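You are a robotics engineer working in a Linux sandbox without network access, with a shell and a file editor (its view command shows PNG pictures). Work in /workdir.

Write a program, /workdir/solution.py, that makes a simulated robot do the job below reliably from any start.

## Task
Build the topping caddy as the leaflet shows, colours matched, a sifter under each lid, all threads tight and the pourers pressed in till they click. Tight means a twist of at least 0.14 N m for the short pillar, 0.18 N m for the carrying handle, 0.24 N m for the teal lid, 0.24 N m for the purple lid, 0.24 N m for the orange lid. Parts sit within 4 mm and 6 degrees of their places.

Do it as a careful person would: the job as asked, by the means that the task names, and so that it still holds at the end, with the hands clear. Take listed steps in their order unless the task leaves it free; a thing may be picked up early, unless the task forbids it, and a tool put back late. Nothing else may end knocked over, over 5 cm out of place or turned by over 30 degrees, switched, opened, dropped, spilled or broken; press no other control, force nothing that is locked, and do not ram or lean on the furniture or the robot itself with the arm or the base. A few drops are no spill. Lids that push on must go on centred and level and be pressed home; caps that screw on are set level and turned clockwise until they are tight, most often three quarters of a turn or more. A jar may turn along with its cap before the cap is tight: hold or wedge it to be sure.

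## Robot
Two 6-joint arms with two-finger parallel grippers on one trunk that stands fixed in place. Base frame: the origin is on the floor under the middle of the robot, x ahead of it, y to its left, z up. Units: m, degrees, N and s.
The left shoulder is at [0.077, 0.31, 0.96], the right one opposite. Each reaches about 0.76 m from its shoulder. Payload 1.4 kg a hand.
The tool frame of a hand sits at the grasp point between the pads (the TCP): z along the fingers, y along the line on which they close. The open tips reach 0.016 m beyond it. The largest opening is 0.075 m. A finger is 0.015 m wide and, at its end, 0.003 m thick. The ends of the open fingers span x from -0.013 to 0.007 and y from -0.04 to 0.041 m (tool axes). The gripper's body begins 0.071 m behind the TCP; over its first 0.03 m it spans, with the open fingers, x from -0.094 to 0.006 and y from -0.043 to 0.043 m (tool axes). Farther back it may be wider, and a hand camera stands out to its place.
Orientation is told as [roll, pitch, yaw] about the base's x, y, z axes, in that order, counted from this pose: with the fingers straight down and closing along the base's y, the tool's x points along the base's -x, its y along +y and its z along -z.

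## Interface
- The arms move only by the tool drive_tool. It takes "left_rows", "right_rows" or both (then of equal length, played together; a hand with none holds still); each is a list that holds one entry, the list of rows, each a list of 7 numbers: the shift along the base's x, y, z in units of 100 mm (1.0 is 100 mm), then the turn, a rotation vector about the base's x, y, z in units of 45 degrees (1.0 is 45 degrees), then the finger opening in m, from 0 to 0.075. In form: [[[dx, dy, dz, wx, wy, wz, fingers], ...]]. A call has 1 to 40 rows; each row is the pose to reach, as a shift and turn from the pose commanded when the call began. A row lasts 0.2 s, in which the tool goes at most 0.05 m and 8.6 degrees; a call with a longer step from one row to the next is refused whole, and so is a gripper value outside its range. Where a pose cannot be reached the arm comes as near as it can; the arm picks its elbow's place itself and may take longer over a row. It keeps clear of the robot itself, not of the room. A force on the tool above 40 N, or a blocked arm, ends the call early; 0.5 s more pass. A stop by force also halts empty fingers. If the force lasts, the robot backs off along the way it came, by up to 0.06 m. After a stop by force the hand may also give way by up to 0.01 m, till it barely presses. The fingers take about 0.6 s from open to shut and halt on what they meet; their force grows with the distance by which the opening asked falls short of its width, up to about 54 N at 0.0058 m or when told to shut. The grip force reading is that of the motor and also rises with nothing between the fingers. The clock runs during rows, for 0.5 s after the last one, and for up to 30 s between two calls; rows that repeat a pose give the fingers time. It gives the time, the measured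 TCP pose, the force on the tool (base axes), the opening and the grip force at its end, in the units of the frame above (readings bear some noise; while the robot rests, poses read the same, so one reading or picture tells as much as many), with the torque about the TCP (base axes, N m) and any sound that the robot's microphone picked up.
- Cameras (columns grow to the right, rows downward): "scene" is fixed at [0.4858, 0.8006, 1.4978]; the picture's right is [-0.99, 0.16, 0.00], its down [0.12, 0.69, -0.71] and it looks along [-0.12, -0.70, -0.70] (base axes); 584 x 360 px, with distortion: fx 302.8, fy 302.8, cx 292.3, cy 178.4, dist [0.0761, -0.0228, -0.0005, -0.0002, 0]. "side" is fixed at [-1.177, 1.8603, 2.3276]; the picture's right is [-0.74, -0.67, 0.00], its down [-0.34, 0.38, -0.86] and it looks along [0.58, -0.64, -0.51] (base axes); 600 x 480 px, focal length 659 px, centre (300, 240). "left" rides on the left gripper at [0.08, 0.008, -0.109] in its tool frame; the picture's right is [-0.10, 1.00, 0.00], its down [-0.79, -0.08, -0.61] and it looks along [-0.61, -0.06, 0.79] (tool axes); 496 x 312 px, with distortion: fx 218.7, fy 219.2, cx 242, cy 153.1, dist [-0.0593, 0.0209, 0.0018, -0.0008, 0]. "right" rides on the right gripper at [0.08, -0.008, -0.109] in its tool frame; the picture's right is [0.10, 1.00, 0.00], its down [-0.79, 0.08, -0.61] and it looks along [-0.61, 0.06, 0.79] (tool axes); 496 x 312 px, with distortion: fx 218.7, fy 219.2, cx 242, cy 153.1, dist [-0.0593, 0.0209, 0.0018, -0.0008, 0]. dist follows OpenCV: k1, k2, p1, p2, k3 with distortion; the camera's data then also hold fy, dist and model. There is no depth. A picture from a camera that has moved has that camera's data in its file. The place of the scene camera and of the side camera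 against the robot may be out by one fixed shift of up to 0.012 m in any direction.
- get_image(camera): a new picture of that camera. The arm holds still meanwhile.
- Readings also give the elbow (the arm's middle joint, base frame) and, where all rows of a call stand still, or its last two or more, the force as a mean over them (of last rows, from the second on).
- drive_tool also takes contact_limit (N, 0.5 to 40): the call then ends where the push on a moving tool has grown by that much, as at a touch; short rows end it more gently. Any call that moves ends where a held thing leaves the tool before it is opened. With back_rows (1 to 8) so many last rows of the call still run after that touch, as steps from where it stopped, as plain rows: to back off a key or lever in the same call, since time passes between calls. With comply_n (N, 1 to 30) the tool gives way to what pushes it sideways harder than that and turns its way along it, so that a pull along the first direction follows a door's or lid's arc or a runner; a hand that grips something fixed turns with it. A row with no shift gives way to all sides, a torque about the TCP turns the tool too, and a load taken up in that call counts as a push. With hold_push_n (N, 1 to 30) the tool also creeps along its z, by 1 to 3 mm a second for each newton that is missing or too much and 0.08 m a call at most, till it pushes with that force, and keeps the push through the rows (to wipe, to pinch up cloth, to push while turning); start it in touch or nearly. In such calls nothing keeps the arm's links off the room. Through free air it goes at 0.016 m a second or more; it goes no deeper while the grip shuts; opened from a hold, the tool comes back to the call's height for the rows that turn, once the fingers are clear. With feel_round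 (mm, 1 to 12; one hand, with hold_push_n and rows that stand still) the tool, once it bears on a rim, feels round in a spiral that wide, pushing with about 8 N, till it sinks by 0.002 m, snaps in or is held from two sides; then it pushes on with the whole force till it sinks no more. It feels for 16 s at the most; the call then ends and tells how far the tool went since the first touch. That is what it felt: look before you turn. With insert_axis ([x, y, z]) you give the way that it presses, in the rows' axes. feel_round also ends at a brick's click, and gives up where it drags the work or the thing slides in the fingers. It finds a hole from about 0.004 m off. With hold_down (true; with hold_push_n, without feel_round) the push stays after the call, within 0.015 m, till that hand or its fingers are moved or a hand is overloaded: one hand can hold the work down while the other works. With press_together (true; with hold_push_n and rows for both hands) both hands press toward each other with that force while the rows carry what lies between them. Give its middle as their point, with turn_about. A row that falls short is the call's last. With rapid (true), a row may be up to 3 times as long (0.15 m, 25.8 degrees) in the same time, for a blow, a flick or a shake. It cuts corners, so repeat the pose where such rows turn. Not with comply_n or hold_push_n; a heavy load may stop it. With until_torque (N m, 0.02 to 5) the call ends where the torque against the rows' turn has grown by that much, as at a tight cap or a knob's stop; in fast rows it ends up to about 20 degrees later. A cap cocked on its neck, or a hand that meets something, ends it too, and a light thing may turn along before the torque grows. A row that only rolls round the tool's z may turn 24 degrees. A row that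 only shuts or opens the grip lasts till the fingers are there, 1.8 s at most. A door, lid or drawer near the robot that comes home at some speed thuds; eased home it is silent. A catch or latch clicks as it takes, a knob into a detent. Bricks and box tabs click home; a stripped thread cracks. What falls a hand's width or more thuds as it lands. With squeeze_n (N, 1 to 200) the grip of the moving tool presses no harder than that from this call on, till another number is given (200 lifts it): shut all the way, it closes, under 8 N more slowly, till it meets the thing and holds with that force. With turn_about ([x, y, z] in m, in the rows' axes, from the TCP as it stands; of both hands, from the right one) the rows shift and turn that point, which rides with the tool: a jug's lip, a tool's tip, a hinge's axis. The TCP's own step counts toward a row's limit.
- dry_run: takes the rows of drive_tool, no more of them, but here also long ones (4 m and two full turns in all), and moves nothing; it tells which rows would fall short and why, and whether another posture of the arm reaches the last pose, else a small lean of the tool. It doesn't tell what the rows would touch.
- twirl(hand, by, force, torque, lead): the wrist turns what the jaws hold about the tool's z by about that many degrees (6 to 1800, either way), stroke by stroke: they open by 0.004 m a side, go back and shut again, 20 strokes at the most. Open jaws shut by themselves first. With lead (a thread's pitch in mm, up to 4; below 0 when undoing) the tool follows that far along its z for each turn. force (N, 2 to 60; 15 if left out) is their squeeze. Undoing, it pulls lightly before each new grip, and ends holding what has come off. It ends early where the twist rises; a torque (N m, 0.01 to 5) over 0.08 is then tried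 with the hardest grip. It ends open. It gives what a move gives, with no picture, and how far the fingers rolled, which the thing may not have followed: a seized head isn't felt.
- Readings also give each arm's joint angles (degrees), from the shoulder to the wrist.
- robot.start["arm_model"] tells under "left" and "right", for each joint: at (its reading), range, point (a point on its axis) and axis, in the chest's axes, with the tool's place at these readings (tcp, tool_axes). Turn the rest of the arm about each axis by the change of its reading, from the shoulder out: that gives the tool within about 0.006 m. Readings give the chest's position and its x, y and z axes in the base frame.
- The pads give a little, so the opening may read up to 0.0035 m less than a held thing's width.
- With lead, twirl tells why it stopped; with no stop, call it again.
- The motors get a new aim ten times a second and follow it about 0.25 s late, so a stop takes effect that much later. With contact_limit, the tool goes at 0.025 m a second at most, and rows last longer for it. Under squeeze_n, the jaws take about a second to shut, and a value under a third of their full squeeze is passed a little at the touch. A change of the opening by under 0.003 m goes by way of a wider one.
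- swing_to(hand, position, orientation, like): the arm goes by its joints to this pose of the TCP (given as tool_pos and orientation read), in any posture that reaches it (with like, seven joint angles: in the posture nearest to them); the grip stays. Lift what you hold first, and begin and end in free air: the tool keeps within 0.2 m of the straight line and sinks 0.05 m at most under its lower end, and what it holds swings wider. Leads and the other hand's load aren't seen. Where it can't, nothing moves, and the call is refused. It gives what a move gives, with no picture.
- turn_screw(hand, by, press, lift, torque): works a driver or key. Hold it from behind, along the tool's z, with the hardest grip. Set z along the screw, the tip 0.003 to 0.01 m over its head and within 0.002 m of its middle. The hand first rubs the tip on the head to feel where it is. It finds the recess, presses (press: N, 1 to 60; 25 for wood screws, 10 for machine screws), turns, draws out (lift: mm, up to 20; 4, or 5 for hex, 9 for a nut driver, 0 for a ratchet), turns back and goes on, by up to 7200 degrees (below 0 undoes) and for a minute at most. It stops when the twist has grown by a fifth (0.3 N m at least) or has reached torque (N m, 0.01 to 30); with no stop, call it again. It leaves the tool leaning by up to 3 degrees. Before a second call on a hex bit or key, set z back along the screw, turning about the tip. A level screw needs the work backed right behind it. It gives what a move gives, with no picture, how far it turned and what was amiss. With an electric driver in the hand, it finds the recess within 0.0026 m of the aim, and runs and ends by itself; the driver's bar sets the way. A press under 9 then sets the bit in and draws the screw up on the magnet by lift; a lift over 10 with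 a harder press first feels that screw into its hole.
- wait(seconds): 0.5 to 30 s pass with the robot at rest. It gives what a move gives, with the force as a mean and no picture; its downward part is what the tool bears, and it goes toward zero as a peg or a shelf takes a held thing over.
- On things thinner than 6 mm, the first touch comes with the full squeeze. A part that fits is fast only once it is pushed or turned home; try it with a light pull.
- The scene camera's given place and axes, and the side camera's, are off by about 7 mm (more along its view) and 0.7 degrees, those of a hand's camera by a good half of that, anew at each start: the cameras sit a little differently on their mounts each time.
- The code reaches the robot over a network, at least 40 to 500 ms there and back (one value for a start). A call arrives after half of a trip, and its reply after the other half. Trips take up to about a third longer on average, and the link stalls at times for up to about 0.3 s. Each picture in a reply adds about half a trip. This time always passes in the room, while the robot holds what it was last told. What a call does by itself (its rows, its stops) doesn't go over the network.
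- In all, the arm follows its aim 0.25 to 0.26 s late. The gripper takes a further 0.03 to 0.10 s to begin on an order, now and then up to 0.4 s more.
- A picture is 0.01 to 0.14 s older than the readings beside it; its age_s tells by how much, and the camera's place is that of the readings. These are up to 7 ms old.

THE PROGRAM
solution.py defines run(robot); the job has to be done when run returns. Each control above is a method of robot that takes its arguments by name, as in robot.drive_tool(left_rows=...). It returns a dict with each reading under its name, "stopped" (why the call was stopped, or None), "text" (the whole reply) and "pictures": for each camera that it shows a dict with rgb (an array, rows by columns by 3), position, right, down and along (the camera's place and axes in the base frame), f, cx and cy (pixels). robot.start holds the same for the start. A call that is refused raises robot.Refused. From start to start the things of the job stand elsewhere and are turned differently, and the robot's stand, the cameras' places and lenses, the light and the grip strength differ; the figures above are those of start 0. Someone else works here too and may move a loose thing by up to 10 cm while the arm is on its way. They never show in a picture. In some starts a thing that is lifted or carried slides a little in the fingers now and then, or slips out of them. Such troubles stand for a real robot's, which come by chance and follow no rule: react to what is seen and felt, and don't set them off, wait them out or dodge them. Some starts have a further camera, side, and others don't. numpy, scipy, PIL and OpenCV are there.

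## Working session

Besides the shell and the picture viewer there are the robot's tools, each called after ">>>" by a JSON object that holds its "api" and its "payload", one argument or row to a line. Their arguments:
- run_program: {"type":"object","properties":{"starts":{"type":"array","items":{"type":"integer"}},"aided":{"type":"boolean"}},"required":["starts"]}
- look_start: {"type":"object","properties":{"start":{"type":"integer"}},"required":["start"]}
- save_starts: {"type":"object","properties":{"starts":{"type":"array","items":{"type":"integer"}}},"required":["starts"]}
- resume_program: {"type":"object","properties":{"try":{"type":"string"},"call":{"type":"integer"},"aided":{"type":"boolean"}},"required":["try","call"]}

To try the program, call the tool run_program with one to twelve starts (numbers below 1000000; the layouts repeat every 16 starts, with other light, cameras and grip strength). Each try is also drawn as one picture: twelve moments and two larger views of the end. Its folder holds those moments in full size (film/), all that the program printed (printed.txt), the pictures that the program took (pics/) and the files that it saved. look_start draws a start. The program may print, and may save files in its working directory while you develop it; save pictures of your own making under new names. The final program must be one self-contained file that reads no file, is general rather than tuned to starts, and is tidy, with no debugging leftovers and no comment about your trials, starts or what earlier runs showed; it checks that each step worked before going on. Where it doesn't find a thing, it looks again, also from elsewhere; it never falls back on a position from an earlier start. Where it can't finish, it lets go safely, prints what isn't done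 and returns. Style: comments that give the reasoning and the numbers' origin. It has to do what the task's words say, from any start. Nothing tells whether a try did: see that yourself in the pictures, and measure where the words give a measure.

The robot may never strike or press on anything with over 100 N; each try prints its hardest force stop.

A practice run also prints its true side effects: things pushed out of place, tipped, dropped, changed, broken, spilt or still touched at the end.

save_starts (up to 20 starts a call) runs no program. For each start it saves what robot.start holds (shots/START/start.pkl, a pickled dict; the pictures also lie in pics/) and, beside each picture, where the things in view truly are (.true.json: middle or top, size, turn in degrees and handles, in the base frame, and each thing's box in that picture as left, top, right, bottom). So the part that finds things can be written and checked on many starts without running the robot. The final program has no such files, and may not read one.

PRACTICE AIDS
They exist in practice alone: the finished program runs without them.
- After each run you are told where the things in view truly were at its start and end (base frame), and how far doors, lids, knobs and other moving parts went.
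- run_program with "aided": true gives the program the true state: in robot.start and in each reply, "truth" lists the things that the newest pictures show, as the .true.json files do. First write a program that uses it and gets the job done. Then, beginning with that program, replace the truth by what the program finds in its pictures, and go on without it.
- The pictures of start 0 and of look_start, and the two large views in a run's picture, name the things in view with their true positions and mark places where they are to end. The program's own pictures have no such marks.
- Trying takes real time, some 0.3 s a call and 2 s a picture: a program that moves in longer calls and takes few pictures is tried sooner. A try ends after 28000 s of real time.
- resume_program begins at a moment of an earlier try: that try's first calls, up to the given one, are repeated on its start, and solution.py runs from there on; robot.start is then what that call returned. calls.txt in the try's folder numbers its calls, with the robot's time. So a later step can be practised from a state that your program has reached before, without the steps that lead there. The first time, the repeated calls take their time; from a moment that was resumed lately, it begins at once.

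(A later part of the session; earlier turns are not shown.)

```bash
cd /workdir; cat src/d_arm.py src/e_view.py
```

```text
# ----------------------------------------------------------------------- arm

# Link sizes from robot.start['arm_model'].
SHOULDER, SHOULDER_OFFSET, UPPER_ARM, FOREARM, WRIST = np.array([0.06, 0.3, 0]), 0.02, 0.264, (0.245, 0.060), 0.074
WRIST_IN_TOOL = np.array([-0.044, 0, -0.1663])
GEAR = np.array([80, 80, 80, 10, 10, 10.0])     # N m/rad, from the lag of each joint under load
STRAIGHT = 34 * DEG     # with the elbow straighter than this, the hand strays from its readings by up to 15 mm
OPEN = 0.075
# How the true arm differs from its readings, as (usual value, spread). Fitted to camera poses that
# were measured against the parts; this model leaves 0.4 mm and 0.06 degrees unexplained.
ZERO_ERRORS = np.zeros(6), np.array([1.2, 1, 1, 3, 2.5, 2.5]) * DEG
BENDING = np.array([0, .05, .01, .3, .6, 0]) * DEG, np.array([0, .03, .03, .2, .4, 0]) * DEG   # per N m of weight
REST = np.zeros(6), np.array([.06, .06, .08, .1, .1, .1]) * DEG     # new with each REST_RANGE of motion
STAND = np.r_[0, 0, 0, 0, -0.75 * DEG, 0], np.r_[13 * MM, 4 * MM, 4 * MM, 0.3 * DEG, 0.45 * DEG, 0]
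REST_RANGE = 15 * DEG
SLACK = np.array([.12, .02, 0, .02, .05, .04]) * DEG    # a joint trails its motor by this much
FRICTION = np.array([.11, .25, .15, .12, .13, .15]) * DEG   # and the motor trails its command by this much
TURNOVER = 0.08 * DEG       # a smaller step back is not worth reversing a joint for


class Arm(Body):
    """Kinematics of one arm, with what is learned about how its readings err."""

    def __init__(self, belief, side, start):
        self.belief, self.side, self.sign = belief, side, 1 if side == 'left' else -1
        model = start['arm_model'][side]
        self.limits = np.array([r for r, axis in zip(model['range'], model['axis']) if length(axis)]) * DEG
        self.shoulder = start['chest position'] + SHOULDER * [1, self.sign, 1]

        self.errors, sigma = np.hstack([ZERO_ERRORS, BENDING, REST, STAND])
        self.slot = belief.add(self, sigma)
        self.joints, self.slack = np.zeros(6), np.zeros(6)
        self.read(start)
        self.command = self.reading         # the pose that rows are counted from
        self.sense = np.zeros(6)            # from -1 to 1, the way that each joint last moved
        self.sag = np.zeros(6)              # how far the joints hang off their command, friction and load aside
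        self.load = 0.0                     # the weight (N) that the hand bears
        self.aim = min(self.width, OPEN)
        self.held = None                    # the part that it carries
        self.pinch, self.slid = 0.0, False  # if the fingers close farther than this, that part has slid in them
        self.origin = None                  # the hold in which it took that part up, and the part's pose then
        self.in_hand = None                 # the part's pose in the hand as it was taken
        self.whites = []

        # The camera's reported place is the tool reading plus the mount, plus a fixed shift.
        picture = start['pictures'][side]
        axes = squared_up([picture[k] for k in ('right', 'down', 'along')])
        self.mount = pose([0.080, 0.0078 * self.sign, -0.1094], self.reading[:3, :3].T @ axes)
        self.camera_shift = picture['position'] - (self.reading @ self.mount)[:3, 3]
        self.camera = Frame(belief, self, self.mount, np.zeros(6))
        belief.loosen(self.camera.slot, spread(2.5, 5, 0.3, 0.3), self.mount[:3, :3])

    def stand(self):
        return nudged(pose(self.shoulder), self.errors[18:])

    def chain(self, q):
        """Where the tool and the joints truly are at true joint angles q (..., 6)."""
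        T, points, _ = self.ideal_chain(q)
        S = self.stand() @ pose(-self.shoulder)
        return S @ T, apply(S, points)

    def solve(self, T):
        """The true joint angles for true tool poses T (..., 4, 4)."""
        return self.ideal_solve(pose(self.shoulder) @ inverse(self.stand()) @ np.asarray(T))

    def ideal_chain(self, q):
        """Tool poses at joint angles q as the robot reckons them, with each joint's point and axis."""
        q1, q2, q3, q4, q5, q6 = np.moveaxis(q[..., None], -2, 0)
        bearing, fore, pitch = -self.sign * q1, q2 + q3 - np.pi / 2, q2 + q3 + q4 - np.pi

        def turn(a, b, angle):
            return np.cos(angle) * a + np.sin(angle) * b, np.cos(angle) * b - np.sin(angle) * a

        out, side = turn(X, Y, bearing)
        (up3, out3), (up4, out4) = turn(Z, out, fore), turn(Z, out, pitch)
        side5, up5 = turn(side, up4, self.sign * (q5 - np.pi / 2))
        out6, side6 = turn(out4, side5, self.sign * q6)
        p2 = self.shoulder + SHOULDER_OFFSET * out
        p3 = p2 + UPPER_ARM * turn(Z, out, q2)[0]
        p4 = p3 + FOREARM[0] * out3 + FOREARM[1] * up3
        p5 = p4 - WRIST * up4
        T = np.zeros(q.shape[:-1] + (4, 4))
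        T[..., :3, :3] = np.stack([-out6, side6, -up5], -1)
        T[..., :3, 3], T[..., 3, 3] = p5 - T[..., :3, :3] @ WRIST_IN_TOOL, 1
        return (T, np.stack([self.shoulder + 0 * out, p2, p3, p4, p5, p5], -2),
                np.stack([-self.sign * Z + 0 * out, side, side, side, self.sign * out4, self.sign * up5], -2))

    def forward(self, q):
        T, points, axes = self.ideal_chain(q)
        return T, np.vstack([np.cross(axes, T[:3, 3] - points).T, axes.T])

    def ideal_solve(self, T):
        """The reverse of `ideal_chain`, elbow up. Out of reach, the elbow is straight."""
        wrist = T[..., :3, 3] + T[..., :3, :3] @ WRIST_IN_TOOL - self.shoulder
        bearing = np.arctan2(wrist[..., 1], wrist[..., 0])
        c, s, R = np.cos(bearing)[..., None], np.sin(bearing)[..., None], T[..., :3, :3] @ FINGERS_DOWN
        out, side = c * R[..., 0, :] + s * R[..., 1, :], c * R[..., 1, :] - s * R[..., 0, :]
        pitch = np.arctan2(out[..., 2], R[..., 2, 2])
        r = np.hypot(wrist[..., 0], wrist[..., 1]) + WRIST * np.sin(pitch) - SHOULDER_OFFSET
        z = wrist[..., 2] + WRIST * np.cos(pitch)
        fore = np.hypot(*FOREARM)
        bend = np.arccos(np.clip((r * r + z * z - UPPER_ARM ** 2 - fore ** 2) / (2 * UPPER_ARM * fore), -1, 1))
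        q2 = np.arctan2(r, z) - np.arctan2(fore * np.sin(bend), UPPER_ARM + fore * np.cos(bend))
        q3 = bend + np.arctan2(FOREARM[1], FOREARM[0])
        return np.stack([-self.sign * bearing, q2, q3, pitch + np.pi - q2 - q3,
                         np.pi / 2 - self.sign * np.arcsin(np.clip(side[..., 2], -1, 1)),
                         self.sign * np.arctan2(side[..., 0], side[..., 1])], -1)

    def room(self, q):
        """How far true joint angles q, and their readings, are from a limit or a straight elbow."""
        low = np.maximum(self.limits[:, 0], np.r_[-np.inf, -np.inf, STRAIGHT, -np.inf, 10 * DEG, -np.inf])
        pair = np.stack([q, self.as_read(q)])
        return np.minimum(pair - low, self.limits[:, 1] - pair).min((0, -1))

    def error_terms(self, q):
        """True minus read joint angles are this matrix times the joints' errors."""
        T, points, axes = self.ideal_chain(q)
        # Rough masses (kg) at the elbow, the wrist and the palm; the filter learns the scale.
        palm = T[..., :3, 3] + T[..., :3, :3] @ [-0.044, 0, -0.12]
        weight = sum((np.cross(at[..., None, :] - points, -9.8 * kg * Z) * axes).sum(-1) * (np.arange(6) < carriers)
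                     for kg, at, carriers in ((1.2, points[..., 2, :], 2), (1.0, points[..., 3, :], 3), (1.0, palm, 6)))
        one = np.ones_like(q)
        return np.concatenate([one, weight, one], -1)[..., None, :] * np.tile(np.eye(6), 3)

    def as_read(self, q):
        """What the joints read when they truly stand at q."""
        return q - self.error_terms(q - self.errors[:6]) @ self.errors[:18] - self.slack

    def springs(self, q):
        """How far the joints at postures q give way per unit of force and torque about the TCP."""
        T, points, axes = self.chain(q)[0], *self.ideal_chain(q)[1:]
        return np.concatenate([np.cross(axes, T[..., None, :3, 3] - points), axes], -1) / GEAR[:, None]

    def commands(self, postures, wrench):
        """The poses to command so that the arm passes these true postures while the tool exerts `wrench`."""
        senses = []
        for step in np.diff(postures, axis=0, prepend=self.posture()[None]):
            self.sense = np.clip(self.sense + step / TURNOVER, -1, 1)
            senses.append(self.sense)
        lead = (self.springs(postures) @ (wrench + np.r_[Z * self.load, 0, 0, 0])[..., None])[..., 0]
        return self.ideal_chain(self.as_read(postures) + self.slack + self.sag + (FRICTION + SLACK) * senses + lead)[0]

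    def strain(self):
        """How far the joints are held back from their command by something other than friction and load."""
        return (self.ideal_solve(self.command) - self.joints - self.sag - FRICTION * self.sense
                - self.springs(self.posture())[:, 2] * self.load)

    def correct(self, step):
        self.errors = self.errors + step
        self.state = None

    def now(self):
        if self.state is None:
            terms = self.error_terms(self.joints)
            q = self.joints + terms @ self.errors[:18] + self.slack
            T = self.chain(q)[0]
            self.state = T, np.hstack([self.forward(q)[1] @ terms, lever(T[:3, 3] - self.shoulder)]), q
        return self.state

    def world(self):
        return self.now()[0]

    def posture(self):
        return self.now()[2]

    def jacobian(self):
        J = np.zeros((6, len(self.belief.cov)))
        J[:, self.slot] = self.now()[1]
        return J

    def bearing(self, point):
        return np.arctan2(point[1] - self.shoulder[1], point[0] - self.shoulder[0])

    def allow_slip(self, scale):
        """A held part may slide along the pads, mostly downward, and swing between them."""
        swing = lever(self.held.local[:3, 3] - Z * 6 * MM) @ np.r_[0, 0, 0, Y]
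        modes = np.array([np.r_[self.world()[2, :3], 0, 0, 0] * MM, swing * 0.8 * DEG, *np.eye(6)[[0, 2]] * 0.2 * MM])
        self.belief.cov[self.held.slot, self.held.slot] += scale ** 2 * modes.T @ modes

    def read(self, reply):
        roll, pitch, yaw = np.array(reply[self.side + '_orientation']) * DEG
        self.width = reply[self.side + '_grip_width']
        self.note(pose(reply[self.side + '_tool_pos'], rot(Z * yaw) @ rot(Y * pitch) @ rot(X * roll) @ FINGERS_DOWN))

    def note(self, reading):
        """Takes a new tool reading. It is finer than the joint readings, so the joints follow from it."""
        q = self.ideal_solve(reading)
        self.slack = np.clip(self.slack - (q - self.joints), -SLACK, SLACK)
        keep = np.exp(-np.abs(q - self.joints).max() / REST_RANGE)
        if keep < 0.995:
            rest = slice(self.slot.start + 12, self.slot.start + 18)
            self.errors[12:18] *= keep
            self.belief.replace(rest, keep * np.eye(len(self.belief.cov))[rest], np.sqrt(1 - keep ** 2) * REST[1])
        self.reading, self.joints, self.state = reading, q, None

    def note_way(self, commands):
        """The side from which each joint came to its end decides where its slack lies."""
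        way = self.ideal_solve(np.array(commands))
        for q in way - way[-1]:
            self.slack = np.where(np.abs(q) > 1 * DEG, np.sign(q) * SLACK, self.slack)
        self.state = None

    def note_picture(self, picture):
        axes = squared_up([picture[k] for k in ('right', 'down', 'along')])
        self.note(pose(picture['position'] - self.camera_shift, axes) @ inverse(self.mount))

# -------------------------------------------------------------------- vision

# Hue (degrees), its tolerance and the least saturation of each paint, after white balance.
PAINTS = {'yellow': (44.5, 7, 0.50), 'red': (5, 9, 0.50), 'green': (97, 25, 0.30), 'orange': (23, 7, 0.58),
          'purple': (292, 25, 0.28), 'teal': (181, 20, 0.32), 'wood': (30, 7, 0.28), 'rim': (30, 9, 0.28)}
HOLE, DULL = MATERIALS.index('hole'), MATERIALS.index('dull')
# Paint turns grey where it shines, and steel mirrors anything. Where a part is well expected, such
# pixels count this much; in a search they would let too much pass.
GLOSS = 0.6


def ramp(x, zero, one):
    return np.clip((x - zero) / (one - zero), 0, 1)


def sample(image, uv):
    """Bilinear values of an image at pixel positions of shape (m, n, 2)."""
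    pieces = np.array_split(uv.astype(np.float32), uv.shape[1] // 30000 + 1, 1)     # remap's size limit
    return np.hstack([cv2.remap(image, p, None, cv2.INTER_LINEAR, borderMode=cv2.BORDER_REPLICATE) for p in pieces])


class Fit:
    """A model laid on a picture: how it had to be nudged, and how much of its outline agreed."""

    def __init__(self, nudge=None, before=None, after=None, matched=0, shown=0, tint=0.0):
        self.nudge, self.before, self.after, self.matched, self.shown = nudge, before, after, matched, shown
        self.share = matched / max(shown, 1)
        self.tint = tint        # the share that agreed in its colour too

    def surprise(self):
        """The nudge, in standard deviations of what was expected."""
        return np.sqrt(self.nudge @ np.linalg.solve(self.before, self.nudge))


class View:
    """One picture, with the means to fit the parts' outlines to it."""

    def __init__(self, picture, camera, whites):
        self.camera = camera
        self.focal = np.array([picture['f'], picture['fy']])
        self.centre = np.array([picture['cx'], picture['cy']])
        self.lens = np.array(picture['dist'], float)
        rgb = picture['rgb'].astype(np.float32)
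        self.size = np.array(rgb.shape[1::-1])
        # The bright, pale pixels are mostly the white bench. `whites` gathers them over a camera's pictures.
        value = rgb.max(2)
        pale = (rgb.min(2) > 0.7 * value) & (value > np.percentile(value, 75))
        if pale.mean() > 0.05 or not whites:
            whites.append(np.median(rgb[pale], 0))
        self.rgb = rgb / np.median(whites, 0).astype(np.float32)
        self.soft = cv2.GaussianBlur(self.rgb, (0, 0), 1.2)
        self.hsv = cv2.split(cv2.cvtColor(cv2.GaussianBlur(self.rgb, (0, 0), 0.6), cv2.COLOR_RGB2HSV))
        # How much darker a pixel is than what lies round it, where that is so in every direction.
        grey = np.log(cv2.GaussianBlur(self.rgb.mean(2), (0, 0), 1.0) + 0.05)
        self.dip = np.min([cv2.morphologyEx(grey, cv2.MORPH_BLACKHAT, k.astype(np.uint8))
                           for k in (np.ones((1, 11)), np.ones((11, 1)), np.eye(9), np.eye(9)[::-1])], 0)
        self.maps = {}

    def likeness(self, material):
        """For each pixel, from 0 to 1, how well it could be that material."""
        if material not in self.maps:
            hue, saturation, value = self.hsv
            if material in PAINTS:
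                middle, tolerance, least = PAINTS[material]
                like = ramp(np.abs(wrap(hue - middle, 360)), 1.6 * tolerance, 0.7 * tolerance)
                like *= ramp(saturation, least - 0.12, least) * ramp(value, 0.05, 0.12)
                if material == 'wood':
                    like *= ramp(saturation, 0.68, 0.56)
            elif material == 'steel':
                like = ramp(saturation, 0.5, 0.3) * ramp(value, 0.3, 0.45)
            elif material == 'dull':
                like = np.zeros_like(hue)
            elif material == 'hole':
                like = ramp(self.dip, 0.01, 0.08) * ramp(cv2.GaussianBlur(saturation, (0, 0), 2), 0.45, 0.3)
            else:
                like = ramp(saturation, 0.4, 0.25) * ramp(value, 0.62, 0.45)
            self.maps[material] = like.astype(np.float32)
        return self.maps[material]

    def like_at(self, material, uv, gloss=0.0):
        like = np.zeros(uv.shape[:2], np.float32)
        for m in np.unique(material):
            name, at = MATERIALS[m], uv[material == m]
            shiny = ramp(sample(self.hsv[1], at), 0.5, 0.3) if name in OILS + SPICES else name in ('steel', 'dull')
            like[material == m] = np.maximum(sample(self.likeness(name), at), gloss * shiny)
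        return like

    def pixels(self, P):
        """Where points in the room (..., 3) show, and which of them are in the picture."""
        C = self.camera.world()
        Q = (P - C[:3, 3]) @ C[:3, :3]
        xy = Q[..., :2] / np.maximum(Q[..., 2:], 1e-3)
        r2 = np.minimum((xy ** 2).sum(-1, keepdims=True), 4)
        k1, k2, p1, p2, k3 = self.lens
        gain, tangential = 1 + r2 * (k1 + r2 * (k2 + r2 * k3)), np.array([p2, p1])
        uv = self.centre + self.focal * (xy * (gain + 2 * xy @ tangential[:, None]) + tangential * r2)
        return uv, (Q[..., 2] > 0.02) & (r2[..., 0] < 4) & ((uv > 3) & (uv < self.size - 4)).all(-1)

    def project(self, P):
        """As `pixels`, with the derivatives of the pixels by the points in between."""
        uv, inside = self.pixels(P)
        return uv, np.stack([self.pixels(P + 1e-5 * axis)[0] - uv for axis in (X, Y, Z)], 2) / 1e-5, inside

    def rays(self, step):
        """A grid of pixels and their directions in the room."""
        uv = np.mgrid[2:self.size[0] - 2:step, 2:self.size[1] - 2:step].reshape(2, -1).T.astype(float)
        xy = cv2.undistortPoints((uv - self.centre)[:, None] / self.focal, np.eye(3), self.lens)[:, 0]
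        return uv, unit(np.c_[xy, np.ones(len(xy))]) @ self.camera.world()[:3, :3].T

    def edge_score(self, at, normal, material, gloss=0.0):
        """From 0 to 1, how well the pixels `at` (n, m, 2) could be the edge of that material (n)."""
        inner, outer = at - 2 * normal, at + 2 * normal
        contrast = np.linalg.norm(sample(self.soft, inner) - sample(self.soft, outer), axis=2)
        score = contrast / (contrast + 0.15) * self.like_at(material, inner, gloss)
        if (material == HOLE).any():
            score[material == HOLE] = 3 * sample(self.likeness('hole'), at[material == HOLE])
        return score * ((at > 0) & (at < self.size)).all(2)

    def guesses(self, shape, lying, floor, free, screens):
        """Rough poses, best first, at which a part could stand or lie. `free` tells where there is room for it."""
        eye = self.camera.world()[:3, 3]
        uv, rays = self.rays(5 if shape.radius > 0.1 else 1 if shape is SIFTER else 2)
        P = eye + rays * (floor + (shape.radius if lying else shape.anchor) - eye[2]) / np.minimum(rays[:, 2:], -0.2)
        like = self.likeness(shape.material)
        if shape.material == 'steel':       # as pale as the bench, but not as even
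            like = like * (cv2.blur(np.abs(cv2.Laplacian(self.soft[..., 1], -1)), (9, 9)) > 0.004)
        near = np.linalg.norm(P - eye, axis=1) < 0.25 + 5 * shape.size       # farther off it is too small to be sure of
        keep = near & (rays[:, 2] < -0.3) & (sample(like if shape is SIFTER else cv2.blur(like, (5, 5)), uv[None])[0] > 0.4)
        keep[keep] = free(P[keep]) & ~hidden(screens, eye, P[keep])
        P = P[keep]
        if not len(P):
            return []
        if lying:       # from one stance to the next, its far end moves by 6 mm
            step = 6 * MM / max(shape.anchor, shape.height - shape.anchor)
            stances = [on_its_side(yaw) for yaw in np.arange(0, 2 * np.pi, step)]
        else:
            stances = [rot(Z * yaw) for yaw in (np.arange(0, shape.symmetry, 7.5 * DEG) if shape.probes else [0])]
        judge = self.probe_scores if shape.probes else self.outline_scores
        scores = np.array([judge(shape, P - R[:, 2] * shape.anchor, R) for R in stances])
        score, found = scores.max(0), []
        while len(found) < 4 and score.max() > (0.55 if shape.probes else 0.2):
            i = np.argmax(score)
            R = stances[np.argmax(scores[:, i])]
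            found.append(pose(P[i] - R[:, 2] * shape.anchor, R))
            score[np.linalg.norm(P - P[i], axis=1) < min(0.8 * shape.radius, 0.03)] = 0
        return found

    def probe_scores(self, shape, P, R):
        """Scores each place, for a part with the axes R, by the colours at its probes."""
        uv, inside = self.pixels(P + np.array([R @ point for point, _, _ in shape.probes])[:, None])
        agree = [1 - np.abs(wanted - sample(self.likeness(material), at[None])[0]) for at, (_, material, wanted) in zip(uv, shape.probes)]
        return (inside * agree).mean(0)

    def outline_scores(self, shape, P, R):
        """Scores each place, for a part with the axes R, by its outline. That hardly changes within 6 cm."""
        score, cells = np.zeros(len(P)), np.round(P[:, :2] / 0.06) @ [1, 1j]
        for cell in np.unique(cells):
            i = cells == cell
            edges = shape.edges((self.camera.world()[:3, 3] - P[i].mean(0)) @ R)
            keep = np.flatnonzero(edges[3] != DULL)
            points, _, outward, material = (a[keep[::len(keep) // 36 + 1]] for a in edges)
            if len(points):
                at, beyond = (self.pixels(P[i] + (Q @ R.T)[:, None])[0] for Q in (points, points + 1e-3 * outward))
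                score[i] = self.edge_score(at, unit(beyond - at), material).mean(0)
        return score

    def outline(self, edges, T, screens, gloss=0.0):
        """The visible edge samples of a model at pose T: pixels, normals, motion per nudge, materials."""
        P, tangent, outward, material = edges(apply(inverse(T), self.camera.world()[:3, 3]))
        P = apply(T, P)
        uv, slope, keep = self.project(P)
        keep &= (material != DULL) | (gloss > 0)
        keep[keep] = ~hidden(screens, self.camera.world()[:3, 3], P[keep])
        along = np.einsum('nij,nj->ni', slope, tangent @ T[:3, :3].T)
        # Samples that crowd closer than 2.5 pixels would only repeat each other.
        density = np.minimum(1, np.linalg.norm(along, axis=1) * EDGE_STEP / 2.5)
        keep &= np.diff(np.floor(np.cumsum(density)), prepend=0) > 0
        P, uv, slope, along, outward = P[keep], uv[keep], slope[keep], unit(along[keep]), outward[keep]
        normal = along[:, ::-1] * [1, -1]
        normal *= np.sign(np.einsum('ni,nij,nj->n', normal, slope, outward @ T[:3, :3].T))[:, None]
        motion = np.concatenate([slope, np.cross((P - T[:3, 3])[:, None], slope)], 2)
        self.points = apply(inverse(T), P), tangent[keep]  # DEV
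        return uv, normal, motion, material[keep]

    def search(self, outline, cov, gloss):
        """The likeliest nudge within `cov`, by random trials that close in on the best so far."""
        pick = slice(None, None, len(outline[0]) // 120 + 1)
        uv, normal, motion, material = (a[pick] for a in outline)
        root = np.linalg.cholesky(cov)
        random = np.random.default_rng(0)
        best = np.zeros(6)
        for count, width in ((1500, 1.3), (400, 0.6), (300, 0.35), (200, 0.2), (200, 0.1)):
            trials = best + width * random.normal(size=(count, 6)) * (np.arange(count) > 0)[:, None]
            at = uv[:, None] + np.einsum('nij,mj->nmi', motion @ root, trials)
            score = self.edge_score(at, normal[:, None], material, gloss).mean(0)
            best = trials[np.argmax(score - 0.002 * (trials ** 2).sum(1))]
        return root @ best

    def edge_offsets(self, outline, reach, gloss=0.0):
        """For each sample, how far along its normal the picture's edge lies, and how clear that is."""
        uv, normal, _, material = outline
        s = np.arange(-reach - 2.5, reach + 2.6, 0.5)
        at = uv[:, None] + s[:, None] * normal[:, None]
        along = normal[:, None, ::-1] * [1, -1]
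        colours = sum(sample(self.rgb, at + k * along) for k in (-0.8, 0, 0.8)) / 3
        step = np.linalg.norm(colours[:, 4:] - colours[:, :-4], axis=2)[:, 2:-2]
        like, dots = self.like_at(material, at[:, 1:-9], gloss), material == HOLE
        if dots.any():      # for these it is the darkest place that counts
            dark = -cv2.GaussianBlur(colours[dots].mean(2), (0, 0), 2, sigmaY=0.01)[:, 4:-4]
            step[dots], like[dots] = 0.3 + dark - dark.min(1, keepdims=True), sample(self.likeness('hole'), at[dots, 5:-5])
        before, here, after = step[:, :-2], step[:, 1:-1], step[:, 2:]
        s = s[5:-5]
        clear = (here >= before) & (here > after) & (here > 0.035)
        clear = clear * here / (here + 0.12) * like
        i, k = np.arange(len(uv)), np.argmax(clear * np.exp(-0.5 * (1.3 * s / reach) ** 2), 1)
        peak = 0.5 * (before - after)[i, k] / np.minimum((before - 2 * here + after)[i, k], -1e-6)
        return s[k] + 0.5 * np.clip(peak, -1, 1), clear[i, k]

    def bias(self, T, size):
        """Shading and rounded corners bias any one view. An outline is off by a quarter pixel, and the model
        by 0.3 mm; the distance, which follows from the size in the picture, suffers most (6 mm for a lid)."""
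        ray = T[:3, 3] - self.camera.world()[:3, 3]
        across = 0.001 * length(ray)
        scale = (0.3 * MM + across) / size * (1 + (40 * MM / size) ** 2)
        cov = np.diag(np.square([across] * 3 + [scale / 2] * 3))
        cov[:3, :3] += np.outer(ray, ray) * scale ** 2
        return cov

    def fit(self, edges, size, T, cov, screens, gloss=0.0):
        """Lays a model on the picture. T is where it is expected, `cov` how far that may be off."""
        cov = cov + self.bias(T, size)
        outline = self.outline(edges, T, screens, gloss)
        if len(outline[0]) < 10:
            return Fit()
        across = np.einsum('ni,nij->nj', outline[1], outline[2])
        wide = np.sqrt(((across @ cov) * across).sum(1).mean()) > 1.2       # pixels
        starts = [self.search(outline, cov, gloss)] if wide else []
        if gloss or not wide:
            starts.append(np.zeros(6))
        fits = [self.refine(edges, T, cov, screens, gloss, start) for start in starts]
        return max(fits, key=lambda fit: fit.share - min(0.015 * fit.surprise() ** 2, 0.12) if fit.shown else -1)

    def refine(self, edges, T, cov, screens, gloss, start):
        """Draws the model, nudged by `start`, to the nearest edges in the picture."""
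        d = np.r_[start, 0]     # the nudge, and a swelling of the whole outline in pixels
        prior = np.linalg.inv(np.pad(cov, (0, 1)) + np.diag([0] * 6 + [0.15 ** 2]))
        for reach in (4, 2.5, 2):
            uv, normal, motion, material = outline = self.outline(edges, nudged(T, d), screens, gloss)
            if len(uv) < 10:
                return Fit()
            offset, clear = self.edge_offsets(outline, reach, gloss)
            dots = (material == HOLE) & ((material == HOLE).sum() >= 16)
            # A sifter's dots are sure, while its outline comes and goes. An edge is good to 0.3 pixels.
            trust = np.where(dots == dots.any(), clear, 0.3 * clear) / 0.3 ** 2
            A = np.c_[np.einsum('ni,nij->nj', normal, motion), np.ones(len(uv))]
            target = offset + A[:, :6] @ d[:6]
            for scale in (reach / 2, reach / 3, reach / 4, reach / 4):
                weight = trust / (1 + ((target - A @ d) / scale) ** 2) ** 2
                information = prior + (A.T * weight) @ A
                d = np.linalg.solve(information, (A.T * weight) @ target)
        matched = (np.abs(target - A @ d) < 1) & (clear > 0.12)
        tinted = matched & (dots | (self.like_at(material, (uv - 4 * normal)[:, None])[:, 0] > 0.3))
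        if dots.any() and (not gloss or matched[dots].mean() > matched.mean()):
            matched, tinted = matched[dots], tinted[dots]
        return Fit(d[:6], cov, np.linalg.inv(information)[:6, :6], int(matched.sum()), len(matched), tinted.mean())


def hidden(screens, eye, P):
    """Which points lie behind one of the screens: (solid, inverse pose, centre, size, margin)."""
    out = np.zeros(len(P), bool)
    ray = P - eye
    for solid, back, centre, size, margin in screens:
        t = np.clip(ray @ (centre - eye) / (ray ** 2).sum(1), 0, 1)
        near = ~out & (((eye + t[:, None] * ray - centre) ** 2).sum(1) < (size + margin) ** 2)
        if near.any():
            out[near] = solid.hides(apply(back, eye), apply(back, P[near]), margin)
    return out
```

```bash
cd /workdir; cat src/f_bench.py
```

```text
# --------------------------------------------------------------------- bench

RACK_FLOOR = TABLE + 6 * MM
RACK = Shape('rack', 140, 20, None, 0, [box((-136, 136), (-21, 21), (0, 20))], 180)
LEAFLET = Hull([(x, y, z) for y in (40, 600) for x, z in ((735, 740), (1000, 740), (885, 1040), (1000, 1040))], 100)
LOOSE = spread(25, 0.3, 0.2, 12)    # a standing part whose place is not known yet
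TOPPLED = spread(25, 1.5, 3, 6)     # and one that lies on its side


class Bench:
    """What is known of the parts and the arms, kept up to date by looking."""

    def __init__(self, robot):
        self.robot, self.belief = robot, Belief()
        self.arms = self.left, self.right = [Arm(self.belief, side, robot.start) for side in ('left', 'right')]

        def parts(kind, colours, shape, foot=TABLE):
            return {c: Part(self.belief, f'{c} {kind}', shape(c), foot) for c in colours}

        self.base, self.plate = Part(self.belief, 'base', BASE), Part(self.belief, 'plate', PLATE)
        self.pillar, self.handle = Part(self.belief, 'pillar', PILLAR), Part(self.belief, 'handle', HANDLE, RACK_FLOOR)
        self.cruets, self.pourers = parts('cruet', OILS, cruet_shape), parts('pourer', OILS, pourer_shape, RACK_FLOOR)
        self.shakers, self.lids = parts('shaker', SPICES, shaker_shape), parts('lid', SPICES, lid_shape)
        self.sifters = [Part(self.belief, f'sifter {i}', SIFTER) for i in (1, 2, 3)]
        self.rack = Part(self.belief, 'rack', RACK)
        self.seen = set()       # the parts that have been seen since something last happened to them
        self.trial = Frame(self.belief, None, pose(), np.zeros(6))
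        # Large and clear things come first: once found, they cannot be mistaken for the others.
        self.parts = [self.base, self.plate, *self.cruets.values(), *self.shakers.values(), self.handle,
                      *self.lids.values(), *self.pourers.values(), *self.sifters, self.pillar]

    def other(self, arm):
        return self.right if arm is self.left else self.left

    def things(self):
        return [p for p in self.parts + [self.rack] if p.bottom().known]

    def family(self, part):
        """A part and all that is built on it."""
        return [part] + [p for child in self.parts if child.parent is part for p in self.family(child)]

    def missing(self):
        return [p for p in self.parts if not p.known]

    def shows(self, part):
        return not self.seen.isdisjoint(self.family(part))

    def lose(self, part):
        """A part has got away. It will be sought, first of all below where it was."""
        part.put(None, upright(np.r_[part.middle()[:2], TABLE], yaw_of(part.world())), LOOSE)
        part.seat, part.known, part.fallen = None, False, True

    def unsettle(self, part):
        """Something has shifted unnoticed: this part, or one that it is built on."""
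        if part.parent is None:
            self.belief.loosen(part.slot, spread(4, 0, 0, 2))
        elif part is self.plate and part.parent is self.base:
            self.belief.loosen(part.slot, spread(0, 0, 0, 2))
        elif not part.fast:
            self.belief.loosen(part.slot, spread(1.5, 1.5, 2, 5), part.local[:3, :3])
        if isinstance(part.parent, Part):
            self.unsettle(part.parent)

    def covariance(self, frame, other):
        J = frame.relative_jacobian(other)
        return J @ self.belief.cov @ J.T

    def screens(self, arm):
        """All that may hide something from this arm's camera, by its owner."""
        def screen(solid, T, margin):
            return solid, inverse(T), apply(T, solid.centre), solid.size, margin

        screens = {p: [screen(p.shape, p.world(), 0.7 * MM)] for p in self.things()}
        for hand in self.arms:
            margin = (1.5 if hand is arm else 4) * MM
            screens[hand] = [screen(s, hand.world() @ T, margin) for s, T in hand_solids(hand.side, hand.width)
                             if hand is not arm or s not in CAMERA_HULLS]
        return screens

    def snap(self, arm):
        picture = self.robot.get_image(camera=arm.side)['pictures'][arm.side]
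        arm.note_picture(picture)
        view = View(picture, arm.camera, arm.whites)
        view.screens = self.screens(arm)
        return view

    def lay_on(self, view, part, gloss):
        """Fits a part's outline to the picture, without believing it yet."""
        screens = [s for owner, group in view.screens.items() if owner is not part for s in group]
        return view.fit(part.shape.edges, part.shape.size, part.world(), self.covariance(part, view.camera), screens, gloss)

    def believe(self, view, frame, fit):
        self.belief.correct(frame.relative_jacobian(view.camera), fit.before, fit.nudge, fit.after)
        view.screens = self.screens(view.camera.parent)

    def measure_mount(self, arm, view):
        """The fingers are a known shape at a known place, so they tell how the camera sits."""
        edges = finger_edges(arm.width)
        fit = view.fit(lambda eye: edges, 0.1, arm.world(), self.covariance(arm, arm.camera), [])
        if fit.share > 0.6:
            self.believe(view, arm, fit)

    def measure(self, view, part):
        """True if the part is where it was expected, False if it is not, None if the picture cannot tell."""
        # Until a second sighting has confirmed it, a part has to show its true colours.
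        gloss, enough = (GLOSS, 0.66) if part.sightings > 1 else (0.0, part.shape.sure - 0.15)

        def agrees():
            return fit.share > enough and fit.tint > 0.15 and fit.surprise() < 5

        fit = self.lay_on(view, part, gloss)
        if part.parent in self.arms and 0 < fit.share < 0.9:
            # The sides of a part that has slid down in the fingers still agree, so that has to be tried as well.
            unslid = self.belief.cov.copy()
            part.parent.allow_slip(10)
            if (slid := self.lay_on(view, part, gloss)).share > fit.share + 0.1:
                self.note('slid', part, fit, slid)  # DEV
                fit = slid
            else:
                self.belief.cov = unslid
        if fit.share > max(enough, 0.75) and fit.matched > 30 and fit.surprise() >= 5:      # too clear to be chance
            self.note('unsettle', part, fit)  # DEV
            self.unsettle(part)
            fit = self.lay_on(view, part, gloss)
        if agrees() and length(fit.nudge[3:5]) > 1.5 * DEG:
            # The filter is linear: after a large step it must start again from where it has got to.
            self.believe(view, part, Fit(fit.nudge, fit.before, fit.before))
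            fit = self.lay_on(view, part, gloss)
        self.note('measure', view, part, fit)  # DEV
        if fit.shown < 15:
            return None
        if agrees():
            self.believe(view, part, fit)
            return True
        return None if enough - 0.1 < fit.share < enough and fit.surprise() < 5 else False

    def floors(self, part):
        """The heights at which a part may stand, each with a test of the places that have room for it there."""
        def gaps(P, things):
            return np.min([np.ones(len(P))] + [p.gaps(P) for p in things if p is not part], 0)

        def free(P, but=None):
            return ((P[:, 0] > 0.27) & (P[:, 0] < 0.81) & (np.abs(P[:, 1]) < 0.65) & (LEAFLET.distance(P) > 20 * MM)
                    & (gaps(P, [p for p in self.things() if p.parent is None and p is not but]) > min(part.shape.radius, 0.08) - 8 * MM))

        if part.foot == RACK_FLOOR:
            yield RACK_FLOOR, lambda P: free(P, self.rack) & ((gaps(P, [self.rack]) < 5 * MM) | (not self.rack.known))
        if part.foot == TABLE or self.rack.known:
            yield TABLE, free
        if part.sightings and part.bottom() is not self.base and self.base.known:     # it may have fallen on the caddy
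            deck = self.plate if self.plate.seat else self.base
            yield (deck.world()[2, 3] + deck.shape.anchor,
                   lambda P: (gaps(P, [deck]) <= 0) & (gaps(P, set(self.family(self.base)) - {self.base, deck}) > part.shape.radius / 2))

    def find(self, view, part):
        """Searches the whole picture for a part that is somewhere on the bench."""
        shape, best = part.shape, None
        screens = [s for owner, group in view.screens.items() if owner is not part for s in group]
        stances = (False, True) if part.fallen and shape.height > 3 * shape.radius else (False,)
        for lying, (floor, free) in product(stances, self.floors(part)):
            prior = TOPPLED if lying else LOOSE
            for guess in view.guesses(shape, lying, floor, free, screens):
                # The guess is a place in the picture, so it is the camera's height and tilt that are in doubt.
                self.trial.put(None, guess, prior)
                cov = self.covariance(self.trial, view.camera)
                ray = unit(apply(guess, Z * shape.anchor) - view.camera.world()[:3, 3])
                H = np.c_[np.eye(3) - np.outer(ray, ray), np.zeros((3, 3))]
                cov -= cov @ H.T @ np.linalg.solve(H @ cov @ H.T + (0.002 + shape.radius / 25) ** 2 * np.eye(3), H @ cov)
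                for turn in (-20 * DEG, 0, 20 * DEG) if shape is PILLAR and not lying else (0,):
                    T = turned(guess, guess[:3, 3], Z * turn)
                    fit = view.fit(shape.edges, shape.size, T, cov, screens)
                    whole = len(view.outline(shape.edges, T, [])[0])
                    self.note('guess', view, part, fit, T)  # DEV
                    if (fit.share > shape.sure and fit.matched > max(20, 0 if shape is SIFTER else 0.4 * whole)
                            and (not best or fit.share > best[0].share)):
                        best = fit, T, prior
        if best:
            part.put(None, *best[1:])
            part.sightings, part.misses = 1, 0
            self.believe_found(view, part, best[0])
        return bool(best)

    def place_rack(self):
        """The rack is fixed, and runs under the four parts that stand in it."""
        racked = [self.handle, *self.pourers.values()]
        if not self.rack.known and all(p.known and p.sightings > 1 for p in racked):
            P = np.array([p.world()[:3, 3] for p in racked])
            run = np.linalg.svd(P - P.mean(0))[2][0]
            self.rack.put(None, upright(np.r_[P.mean(0)[:2], TABLE], np.arctan2(run[1], run[0])), np.zeros(6))
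            self.rack.known = True

    def believe_found(self, view, part, fit):
        """The fit began from a narrower guess than the filter's: only what the picture added counts."""
        added = np.linalg.inv(fit.after) - np.linalg.inv(fit.before)
        before = self.covariance(part, view.camera) + view.bias(part.world(), part.shape.size)
        after = np.linalg.inv(np.linalg.inv(before) + added)
        part.known = True
        self.believe(view, part, Fit(after @ np.linalg.solve(fit.after, fit.nudge), before, after))

    def lookalikes(self, part):
        """The larger parts of which a piece could be taken for this one."""
        larger = [self.base] + [jars[c] for jars, tops in ((self.cruets, self.pourers), (self.shakers, self.lids))
                                for c in tops if tops[c] is part]
        return [p for p in larger if p is not part]

    def look(self, arm, chief=()):
        """Takes a picture and brings all in it up to date. Gives what `measure` told of each part.
        The `chief` parts come last, when the others have told where the camera is."""
        view = self.snap(arm)
        if not arm.held and np.trace(self.covariance(arm, arm.camera)[:3, :3]) > (0.3 * MM) ** 2:
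            self.measure_mount(arm, view)
        seen = {}
        for part in sorted((p for p in self.parts if p.bottom().known), key=lambda p: p in chief):
            if part in chief or view.pixels(part.middle())[1] and length(part.middle() - view.camera.world()[:3, 3]) < 0.5:
                seen[part] = self.measure(view, part)
        for part, verdict in seen.items():
            verdict = any(seen.get(p) for p in self.family(part)) or verdict
            if verdict is not None:
                part.sightings, part.misses = part.sightings + verdict, 0 if verdict else part.misses + 1
            if part.parent is None and part.misses > min(part.sightings - 1, 2):
                part.known = False      # it was moved, or something else was taken for it
        for part in self.missing():
            if all(p.known for p in self.lookalikes(part)) and self.find(view, part):
                seen[part] = True
        self.seen.update(part for part in seen if seen[part])
        self.place_rack()
        self.note('look', view, seen)  # DEV
        return seen

    def note(self, *what):  # DEV
        pass  # DEV
```

```bash
cd /workdir; cat src/g_motion.py
```

```text
# -------------------------------------------------------------------- motion

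MARGIN = 18 * MM            # kept on free moves: the arm trails its rows and cuts their corners
ROW = 0.2                   # seconds that a row lasts
SLIDE = 30 * MM             # a jar can slide about this far in the fingers and still hang by its neck
FAR = 40 * MM               # clearances beyond this are not worked out
SWEEP = np.array([0.5, 0.45, 0.4, 0.25, 0.2, 0.14])     # m that the hand moves per radian of each joint
LINKS = [(1, 2, 0.040), (2, 3, 0.038), (3, 4, 0.042)]   # from joint, to joint, half thickness
# A way may pass these points, counted (outward, to the left, up) from its start, its middle and its end.
DETOURS = np.array([*product((0, -0.04, -0.09, -0.16), (0,), (0, 0.03, 0.06, 0.1, 0.15, 0.21, 0.28)),
                    *product((0, -0.06), (-0.035, 0.035), (0.01, 0.05))])[1:]
SHELF = box((-150, 150), (-500, 500), (700, 915), 100)     # the arms stand on it


class Trouble(Exception):
    """A step did not go as it should."""


class NoWay(Trouble):
    """An arm cannot get there."""


def ease(n):
    """n fractions up to 1 that start and end gently."""
    t = np.arange(1, n + 1) / n
    return (t + t * t * (3 - 2 * t)) / 2


def between(A, B, fractions):
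    d = difference(B, A)
    return np.array([nudged(A, d * t) for t in fractions])


class Mover(Bench):
    """Moves the arms by their true poses, round all that is known to be in the way."""

    snaps = 0       # how many the microphone has picked up

    def call(self, control, **arguments):
        try:
            reply = getattr(self.robot, control)(**arguments)
        except self.robot.Refused as refusal:
            raise Trouble(f'the robot refused a move: {refusal}') from None
        for arm in self.arms:
            arm.read(reply)
        self.snaps += any(line.startswith('heard') and 'snap' in line for line in reply['text'].split('\n'))
        return reply

    def clearance(self, arm, q, width=None, ignore=(), support=None):
        """For postures q (n, 6), the least distance of arm, hand and load from all else.
        The fingertips may come close to `support`, on which the part that they are to hold stands."""
        T, joints = arm.chain(np.asarray(q))
        groups = [apply(place, solid.skin) for solid, place in hand_solids(arm.side, arm.aim if width is None else width)]
        tips = (0, len(FINGER_HULLS)) if support else ()
        things = [p for p in self.things() if p not in ignore]
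        groups += [apply(inverse(arm.world()) @ p.world(), p.shape.skin) for p in things if p.carrier() is arm]
        things = [p for p in things if p.carrier() is not arm]
        obstacles = [(p.shape, p.world()) for p in things]
        other = self.other(arm)
        if other not in ignore:
            obstacles += [(solid, other.world() @ place) for solid, place in hand_solids(other.side, other.width)]
        obstacles += [(SHELF, pose())] + [(LEAFLET, pose())] * (LEAFLET not in ignore)
        # As long as a part is not found, it may stand anywhere.
        floor = max([TABLE] + [p.world()[2, 3] + p.shape.height if p.parent else p.foot + p.shape.height
                               for p in self.parts if not p.bottom().known])
        least = np.full(len(T), FAR)
        centres = np.array([apply(place, solid.centre) for solid, place in obstacles])
        sizes = np.array([solid.size for solid, _ in obstacles])
        for k, P in enumerate(groups):
            if k not in tips:
                least = np.minimum(least, (T[:, 2, :3] @ P.T).min(1) + T[:, 2, 3] - floor)
            middle = P.mean(0)
            reach = np.linalg.norm(P - middle, axis=1).max()
            near = np.linalg.norm((T[:, :3, :3] @ middle + T[:, :3, 3])[:, None] - centres, axis=2) - sizes - reach < FAR
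            if k in tips and support in things:
                near[:, things.index(support)] = False
            for j in np.flatnonzero(near.any(0)):
                solid, place = obstacles[j]
                i = np.flatnonzero(near[:, j])
                M = inverse(place) @ T[i]
                i, M = (a[solid.distance(M[:, :3, :3] @ middle + M[:, :3, 3]) - reach < least[i]] for a in (i, M))
                if len(i):
                    Q = P @ M[:, :3, :3].transpose(0, 2, 1) + M[:, None, :3, 3]
                    least[i] = np.minimum(least[i], solid.distance(Q.reshape(-1, 3)).reshape(len(i), -1).min(1))
        balls, radii = link_balls(joints)
        for solid, place in obstacles[:-2]:
            gap = solid.distance(apply(inverse(place), balls.reshape(-1, 3))).reshape(len(T), -1) - radii
            least = np.minimum(least, gap.min(1))
        if other not in ignore:
            theirs = link_balls(other.chain(other.posture())[1])[0]
            mine = np.concatenate([balls, (T @ [-0.044, 0, -0.09, 1])[:, None, :3]], 1)
            least = np.minimum(least, np.linalg.norm(mine[:, :, None] - theirs, axis=3).min((1, 2)) - 0.11)
        return least

    def route(self, arm, goal, ignore, margin):
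        """Postures to pass on the way to `goal`: the shortest safe way over some DETOURS."""
        ends = np.array([arm.posture(), goal])
        spare = np.minimum(self.clearance(arm, ends, ignore=ignore), margin)
        slack = np.clip(spare / 4, 1.5 * MM, 4 * MM)
        stops = [shifted(T, rot(Z * arm.bearing(T[:3, 3])) @ way) for T in arm.chain(np.vstack([ends, ends.mean(0)]))[0] for way in DETOURS]
        q = arm.solve(stops)
        q = q[arm.room(q) > 2 * DEG]
        q = np.vstack([ends, q[self.clearance(arm, q, ignore=ignore) > min(spare - slack)]])
        cost = np.linalg.norm((q[:, None] - q) * SWEEP, axis=2)
        cost = cost + 0.02 * (cost > 0)
        checked = set()
        for _ in range(250):
            distance, before = dijkstra(cost, indices=1, return_predecessors=True)
            if np.isinf(distance[0]):
                break
            way = [0]
            while way[-1] != 1:
                way.append(before[way[-1]])
            for a, b in zip(way, way[1:]):
                if (a, b) not in checked:
                    n = int(cost[a, b] / 0.012) + 2
                    along = q[a] + np.linspace(0, 1, n)[:, None] * (q[b] - q[a])
                    # Near its ends a way may be as tight as they are.
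                    gone = np.linalg.norm((along[:, None] - ends) * SWEEP, axis=2)
                    need = np.minimum(margin, (spare - slack + 0.06 * gone).min(1))
                    tight = self.clearance(arm, along, ignore=ignore) < need
                    if tight.any():
                        cost[a, b] = cost[b, a] = 0
                        for node, bad in ((a, tight[0]), (b, tight[-1])):
                            if bad:
                                cost[node], cost[:, node] = 0, 0
                        break
                    checked.add((a, b))
            else:
                return list(q[way])
        return []

    def drive(self, arm, postures, widths=None, wrench=None, **options):
        """Sends true postures as rows. Without a `wrench` to exert the hand is in free air, and its sag is learned."""
        reply = self.send(arm, arm.commands(np.asarray(postures), np.zeros(6) if wrench is None else wrench), widths, **options)
        if wrench is None and not reply['stopped']:
            # A move ends half a millimetre off at random, so only part of a small miss is put down to sag.
            miss = arm.strain()
            arm.sag = arm.sag + miss - 0.5 * np.clip(miss, -0.25 * DEG, 0.25 * DEG)
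        return reply

    def glide(self, arm, T, speed=0.06, **options):
        """A straight move to the tool pose T, at about `speed` (m/s)."""
        d = difference(T, arm.world())
        n = int(max(length(d[:3]), 0.12 * length(d[3:])) / (speed * ROW)) + 1
        return self.drive(arm, arm.solve(between(arm.world(), T, np.r_[ease(n), 1])), **options)

    def settle(self, arm, T, tolerance=1.2 * MM):
        """Brings the tool to T in free air. Friction leaves each move a little short, so it takes a few."""
        for _ in range(3):
            d = difference(T, arm.world())
            self.note('settle', arm, d)  # DEV
            if length(d[:3]) < tolerance and length(d[3:]) < tolerance / 0.1:
                break
            self.glide(arm, T)

    def send(self, arm, commands, widths=None, **options):
        """Sends commanded poses as rows; a step too long for one row is split."""
        rows, last = [], arm.command
        for T, width in zip(commands, np.broadcast_to(arm.aim if widths is None else widths, len(commands))):
            d = difference(T, last)
            n = int(max(length(d[:3]) / 0.048, length(d[3:]) / (8.4 * DEG))) + 1
            rows += [(S, width) for S in between(last, T, np.arange(1, n + 1) / n)]
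            last = T
        while rows:
            steps = np.array([difference(T, arm.command) for T, _ in rows[:40]])
            # Far round, the rotation vectors of two rows may differ by more than a row may turn.
            n = 1 + int(np.cumprod(np.linalg.norm(np.diff(steps[:, 3:], axis=0), axis=1) < 8.55 * DEG).sum())
            (poses, widths), rows = zip(*rows[:n]), rows[n:]
            numbers = np.c_[steps[:n] / np.repeat([0.1, 45 * DEG], 3), widths]
            reply = self.call('drive_tool', **{arm.side + '_rows': [numbers.round(6).tolist()]}, **options)
            arm.command, arm.aim = poses[-1], widths[-1]
            self.note('drive', arm, reply)  # DEV
            if reply['stopped']:
                arm.command, arm.sense = arm.reading, np.zeros(6)
                break
            if 'approached as far as the arm can' in reply['text']:      # the robot kept clear of itself
                arm.command = arm.commands(arm.posture()[None], np.zeros(6))[0]
                raise NoWay(f'the {arm.side} arm fell short of its aim')
            arm.note_way(poses)
        self.check_grips()
        return reply

    def check_grips(self):
        """Fingers that have closed in have lost their part, or it has slid in them."""
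        for arm in self.arms:
            part = arm.held
            if part and arm.width < 2 * MM:
                arm.held, arm.load = None, 0.0
                self.lose(part)
                raise Trouble(f'the {part.name} slipped out of the fingers')
            if part and arm.width < arm.pinch:
                self.mistrust(arm)

    def mistrust(self, arm):
        """The held part is not in the hand as it was. To be safe it is taken to hang much lower."""
        arm.held.put(arm, shifted(arm.in_hand, -SLIDE * arm.world()[2, :3]), spread(1, 1, 1, 1))
        arm.allow_slip(15)
        arm.pinch, arm.slid = 0.0, True
        raise Trouble(f'the {arm.held.name} has slid in the fingers')

    def travel(self, arm, T, width=None, ignore=(), shoo=True):
        """A free move to the tool pose T. With `shoo`, an idle other arm that bars the way is parked."""
        goal = arm.solve(T)
        if arm.room(goal) < 0:
            raise NoWay(f'out of the {arm.side} arm\'s reach')
        if width is not None:
            arm.aim = width
        way = self.route(arm, goal, ignore, MARGIN)
        if not way and shoo and not self.other(arm).held:
            self.park(self.other(arm), shoo=False)
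            way = self.route(arm, goal, ignore, MARGIN)
        pace = 1 if way else 0.5        # a narrow way is taken slowly
        way = way or self.route(arm, goal, ignore, MARGIN / 2)
        if not way:
            raise NoWay(f'no safe way for the {arm.side} arm')
        postures = []
        for a, b in zip(way, way[1:]):
            d = difference(*arm.chain(np.array([a, b]))[0])
            n = int(max(length(d[:3]) / 0.028, length(d[3:]) / (6 * DEG)) / pace) + 2
            postures += list(a + ease(n)[:, None] * (b - a))
        reply = self.drive(arm, postures + postures[-1:])
        if reply['stopped']:
            raise Trouble(f'the {arm.side} arm was stopped on its way: {reply["stopped"]}')

    def vantage(self, arm, point, far=0.28, heading=0.0, elevation=55 * DEG, ignore=(), radius=0.0):
        """A safe pose with a clear view of a point and of `radius` to each side of it, as near as may be to the
        wishes. Headings count from the arm's own."""
        options, costs = [], []
        for d, turn, lean, angle in product((0.16, 0.2, 0.24, 0.28, 0.33, 0.39), np.arange(-90, 91, 15) * DEG,
                                            np.arange(-10, 61, 10) * DEG, (13 * DEG, 20 * DEG)):
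            # The camera sees past the fingers from 2 to 30 degrees ahead of the tool's z.
            T = hand_pose(point, arm.bearing(point) + turn, lean)
            options.append(shifted(T, -T[:3, :3] @ (arm.mount[:3, 3] + d * np.array([-np.sin(angle), 0, np.cos(angle)]))))
            costs.append(((d - far) / 0.05) ** 2 + (wrap(turn - heading, np.pi) / 0.35) ** 2 + ((np.pi / 2 - lean - angle - elevation) / 0.2) ** 2
                         + (angle < 15 * DEG))
        options = np.array(options)[np.argsort(costs)]
        q = arm.solve(options)
        options, q = (a[arm.room(q) > 4 * DEG] for a in (options, q))
        screens = [s for owner, group in self.screens(arm).items() if owner is not arm and owner not in ignore for s in group]
        for i in range(0, len(q), 20):
            for T, gap in zip(options[i:i + 20], self.clearance(arm, q[i:i + 20])):
                points = point + np.outer([-radius, 0, radius], T[:3, 1])
                if gap > MARGIN + 5 * MM and not hidden(screens, (T @ arm.mount)[:3, 3], points).any():
                    return T
        raise NoWay(f'the {arm.side} camera cannot get a view')

    def look_at(self, arm, point, *wishes, **more):
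        self.travel(arm, self.vantage(arm, np.asarray(point), *wishes, **more))
        return self.look(arm)

    def park(self, arm, shoo=True):
        """Draws a hand back to its own side, above the bench's edge."""
        T = hand_pose([0.29, 0.40 * arm.sign, 0.97], 0.3 * arm.sign, 10 * DEG)
        if length(T[:3, 3] - arm.world()[:3, 3]) > 0.02:
            self.travel(arm, T, shoo=shoo)


def link_balls(joints):
    """An arm's links as rows of balls: their centres (..., n, 3) and radii."""
    t = np.linspace(0, 1, 6)[:, None]
    return (np.concatenate([joints[..., a, None, :] * (1 - t) + joints[..., b, None, :] * t for a, b, _ in LINKS], -2),
            np.repeat([radius for _, _, radius in LINKS], len(t)))
```

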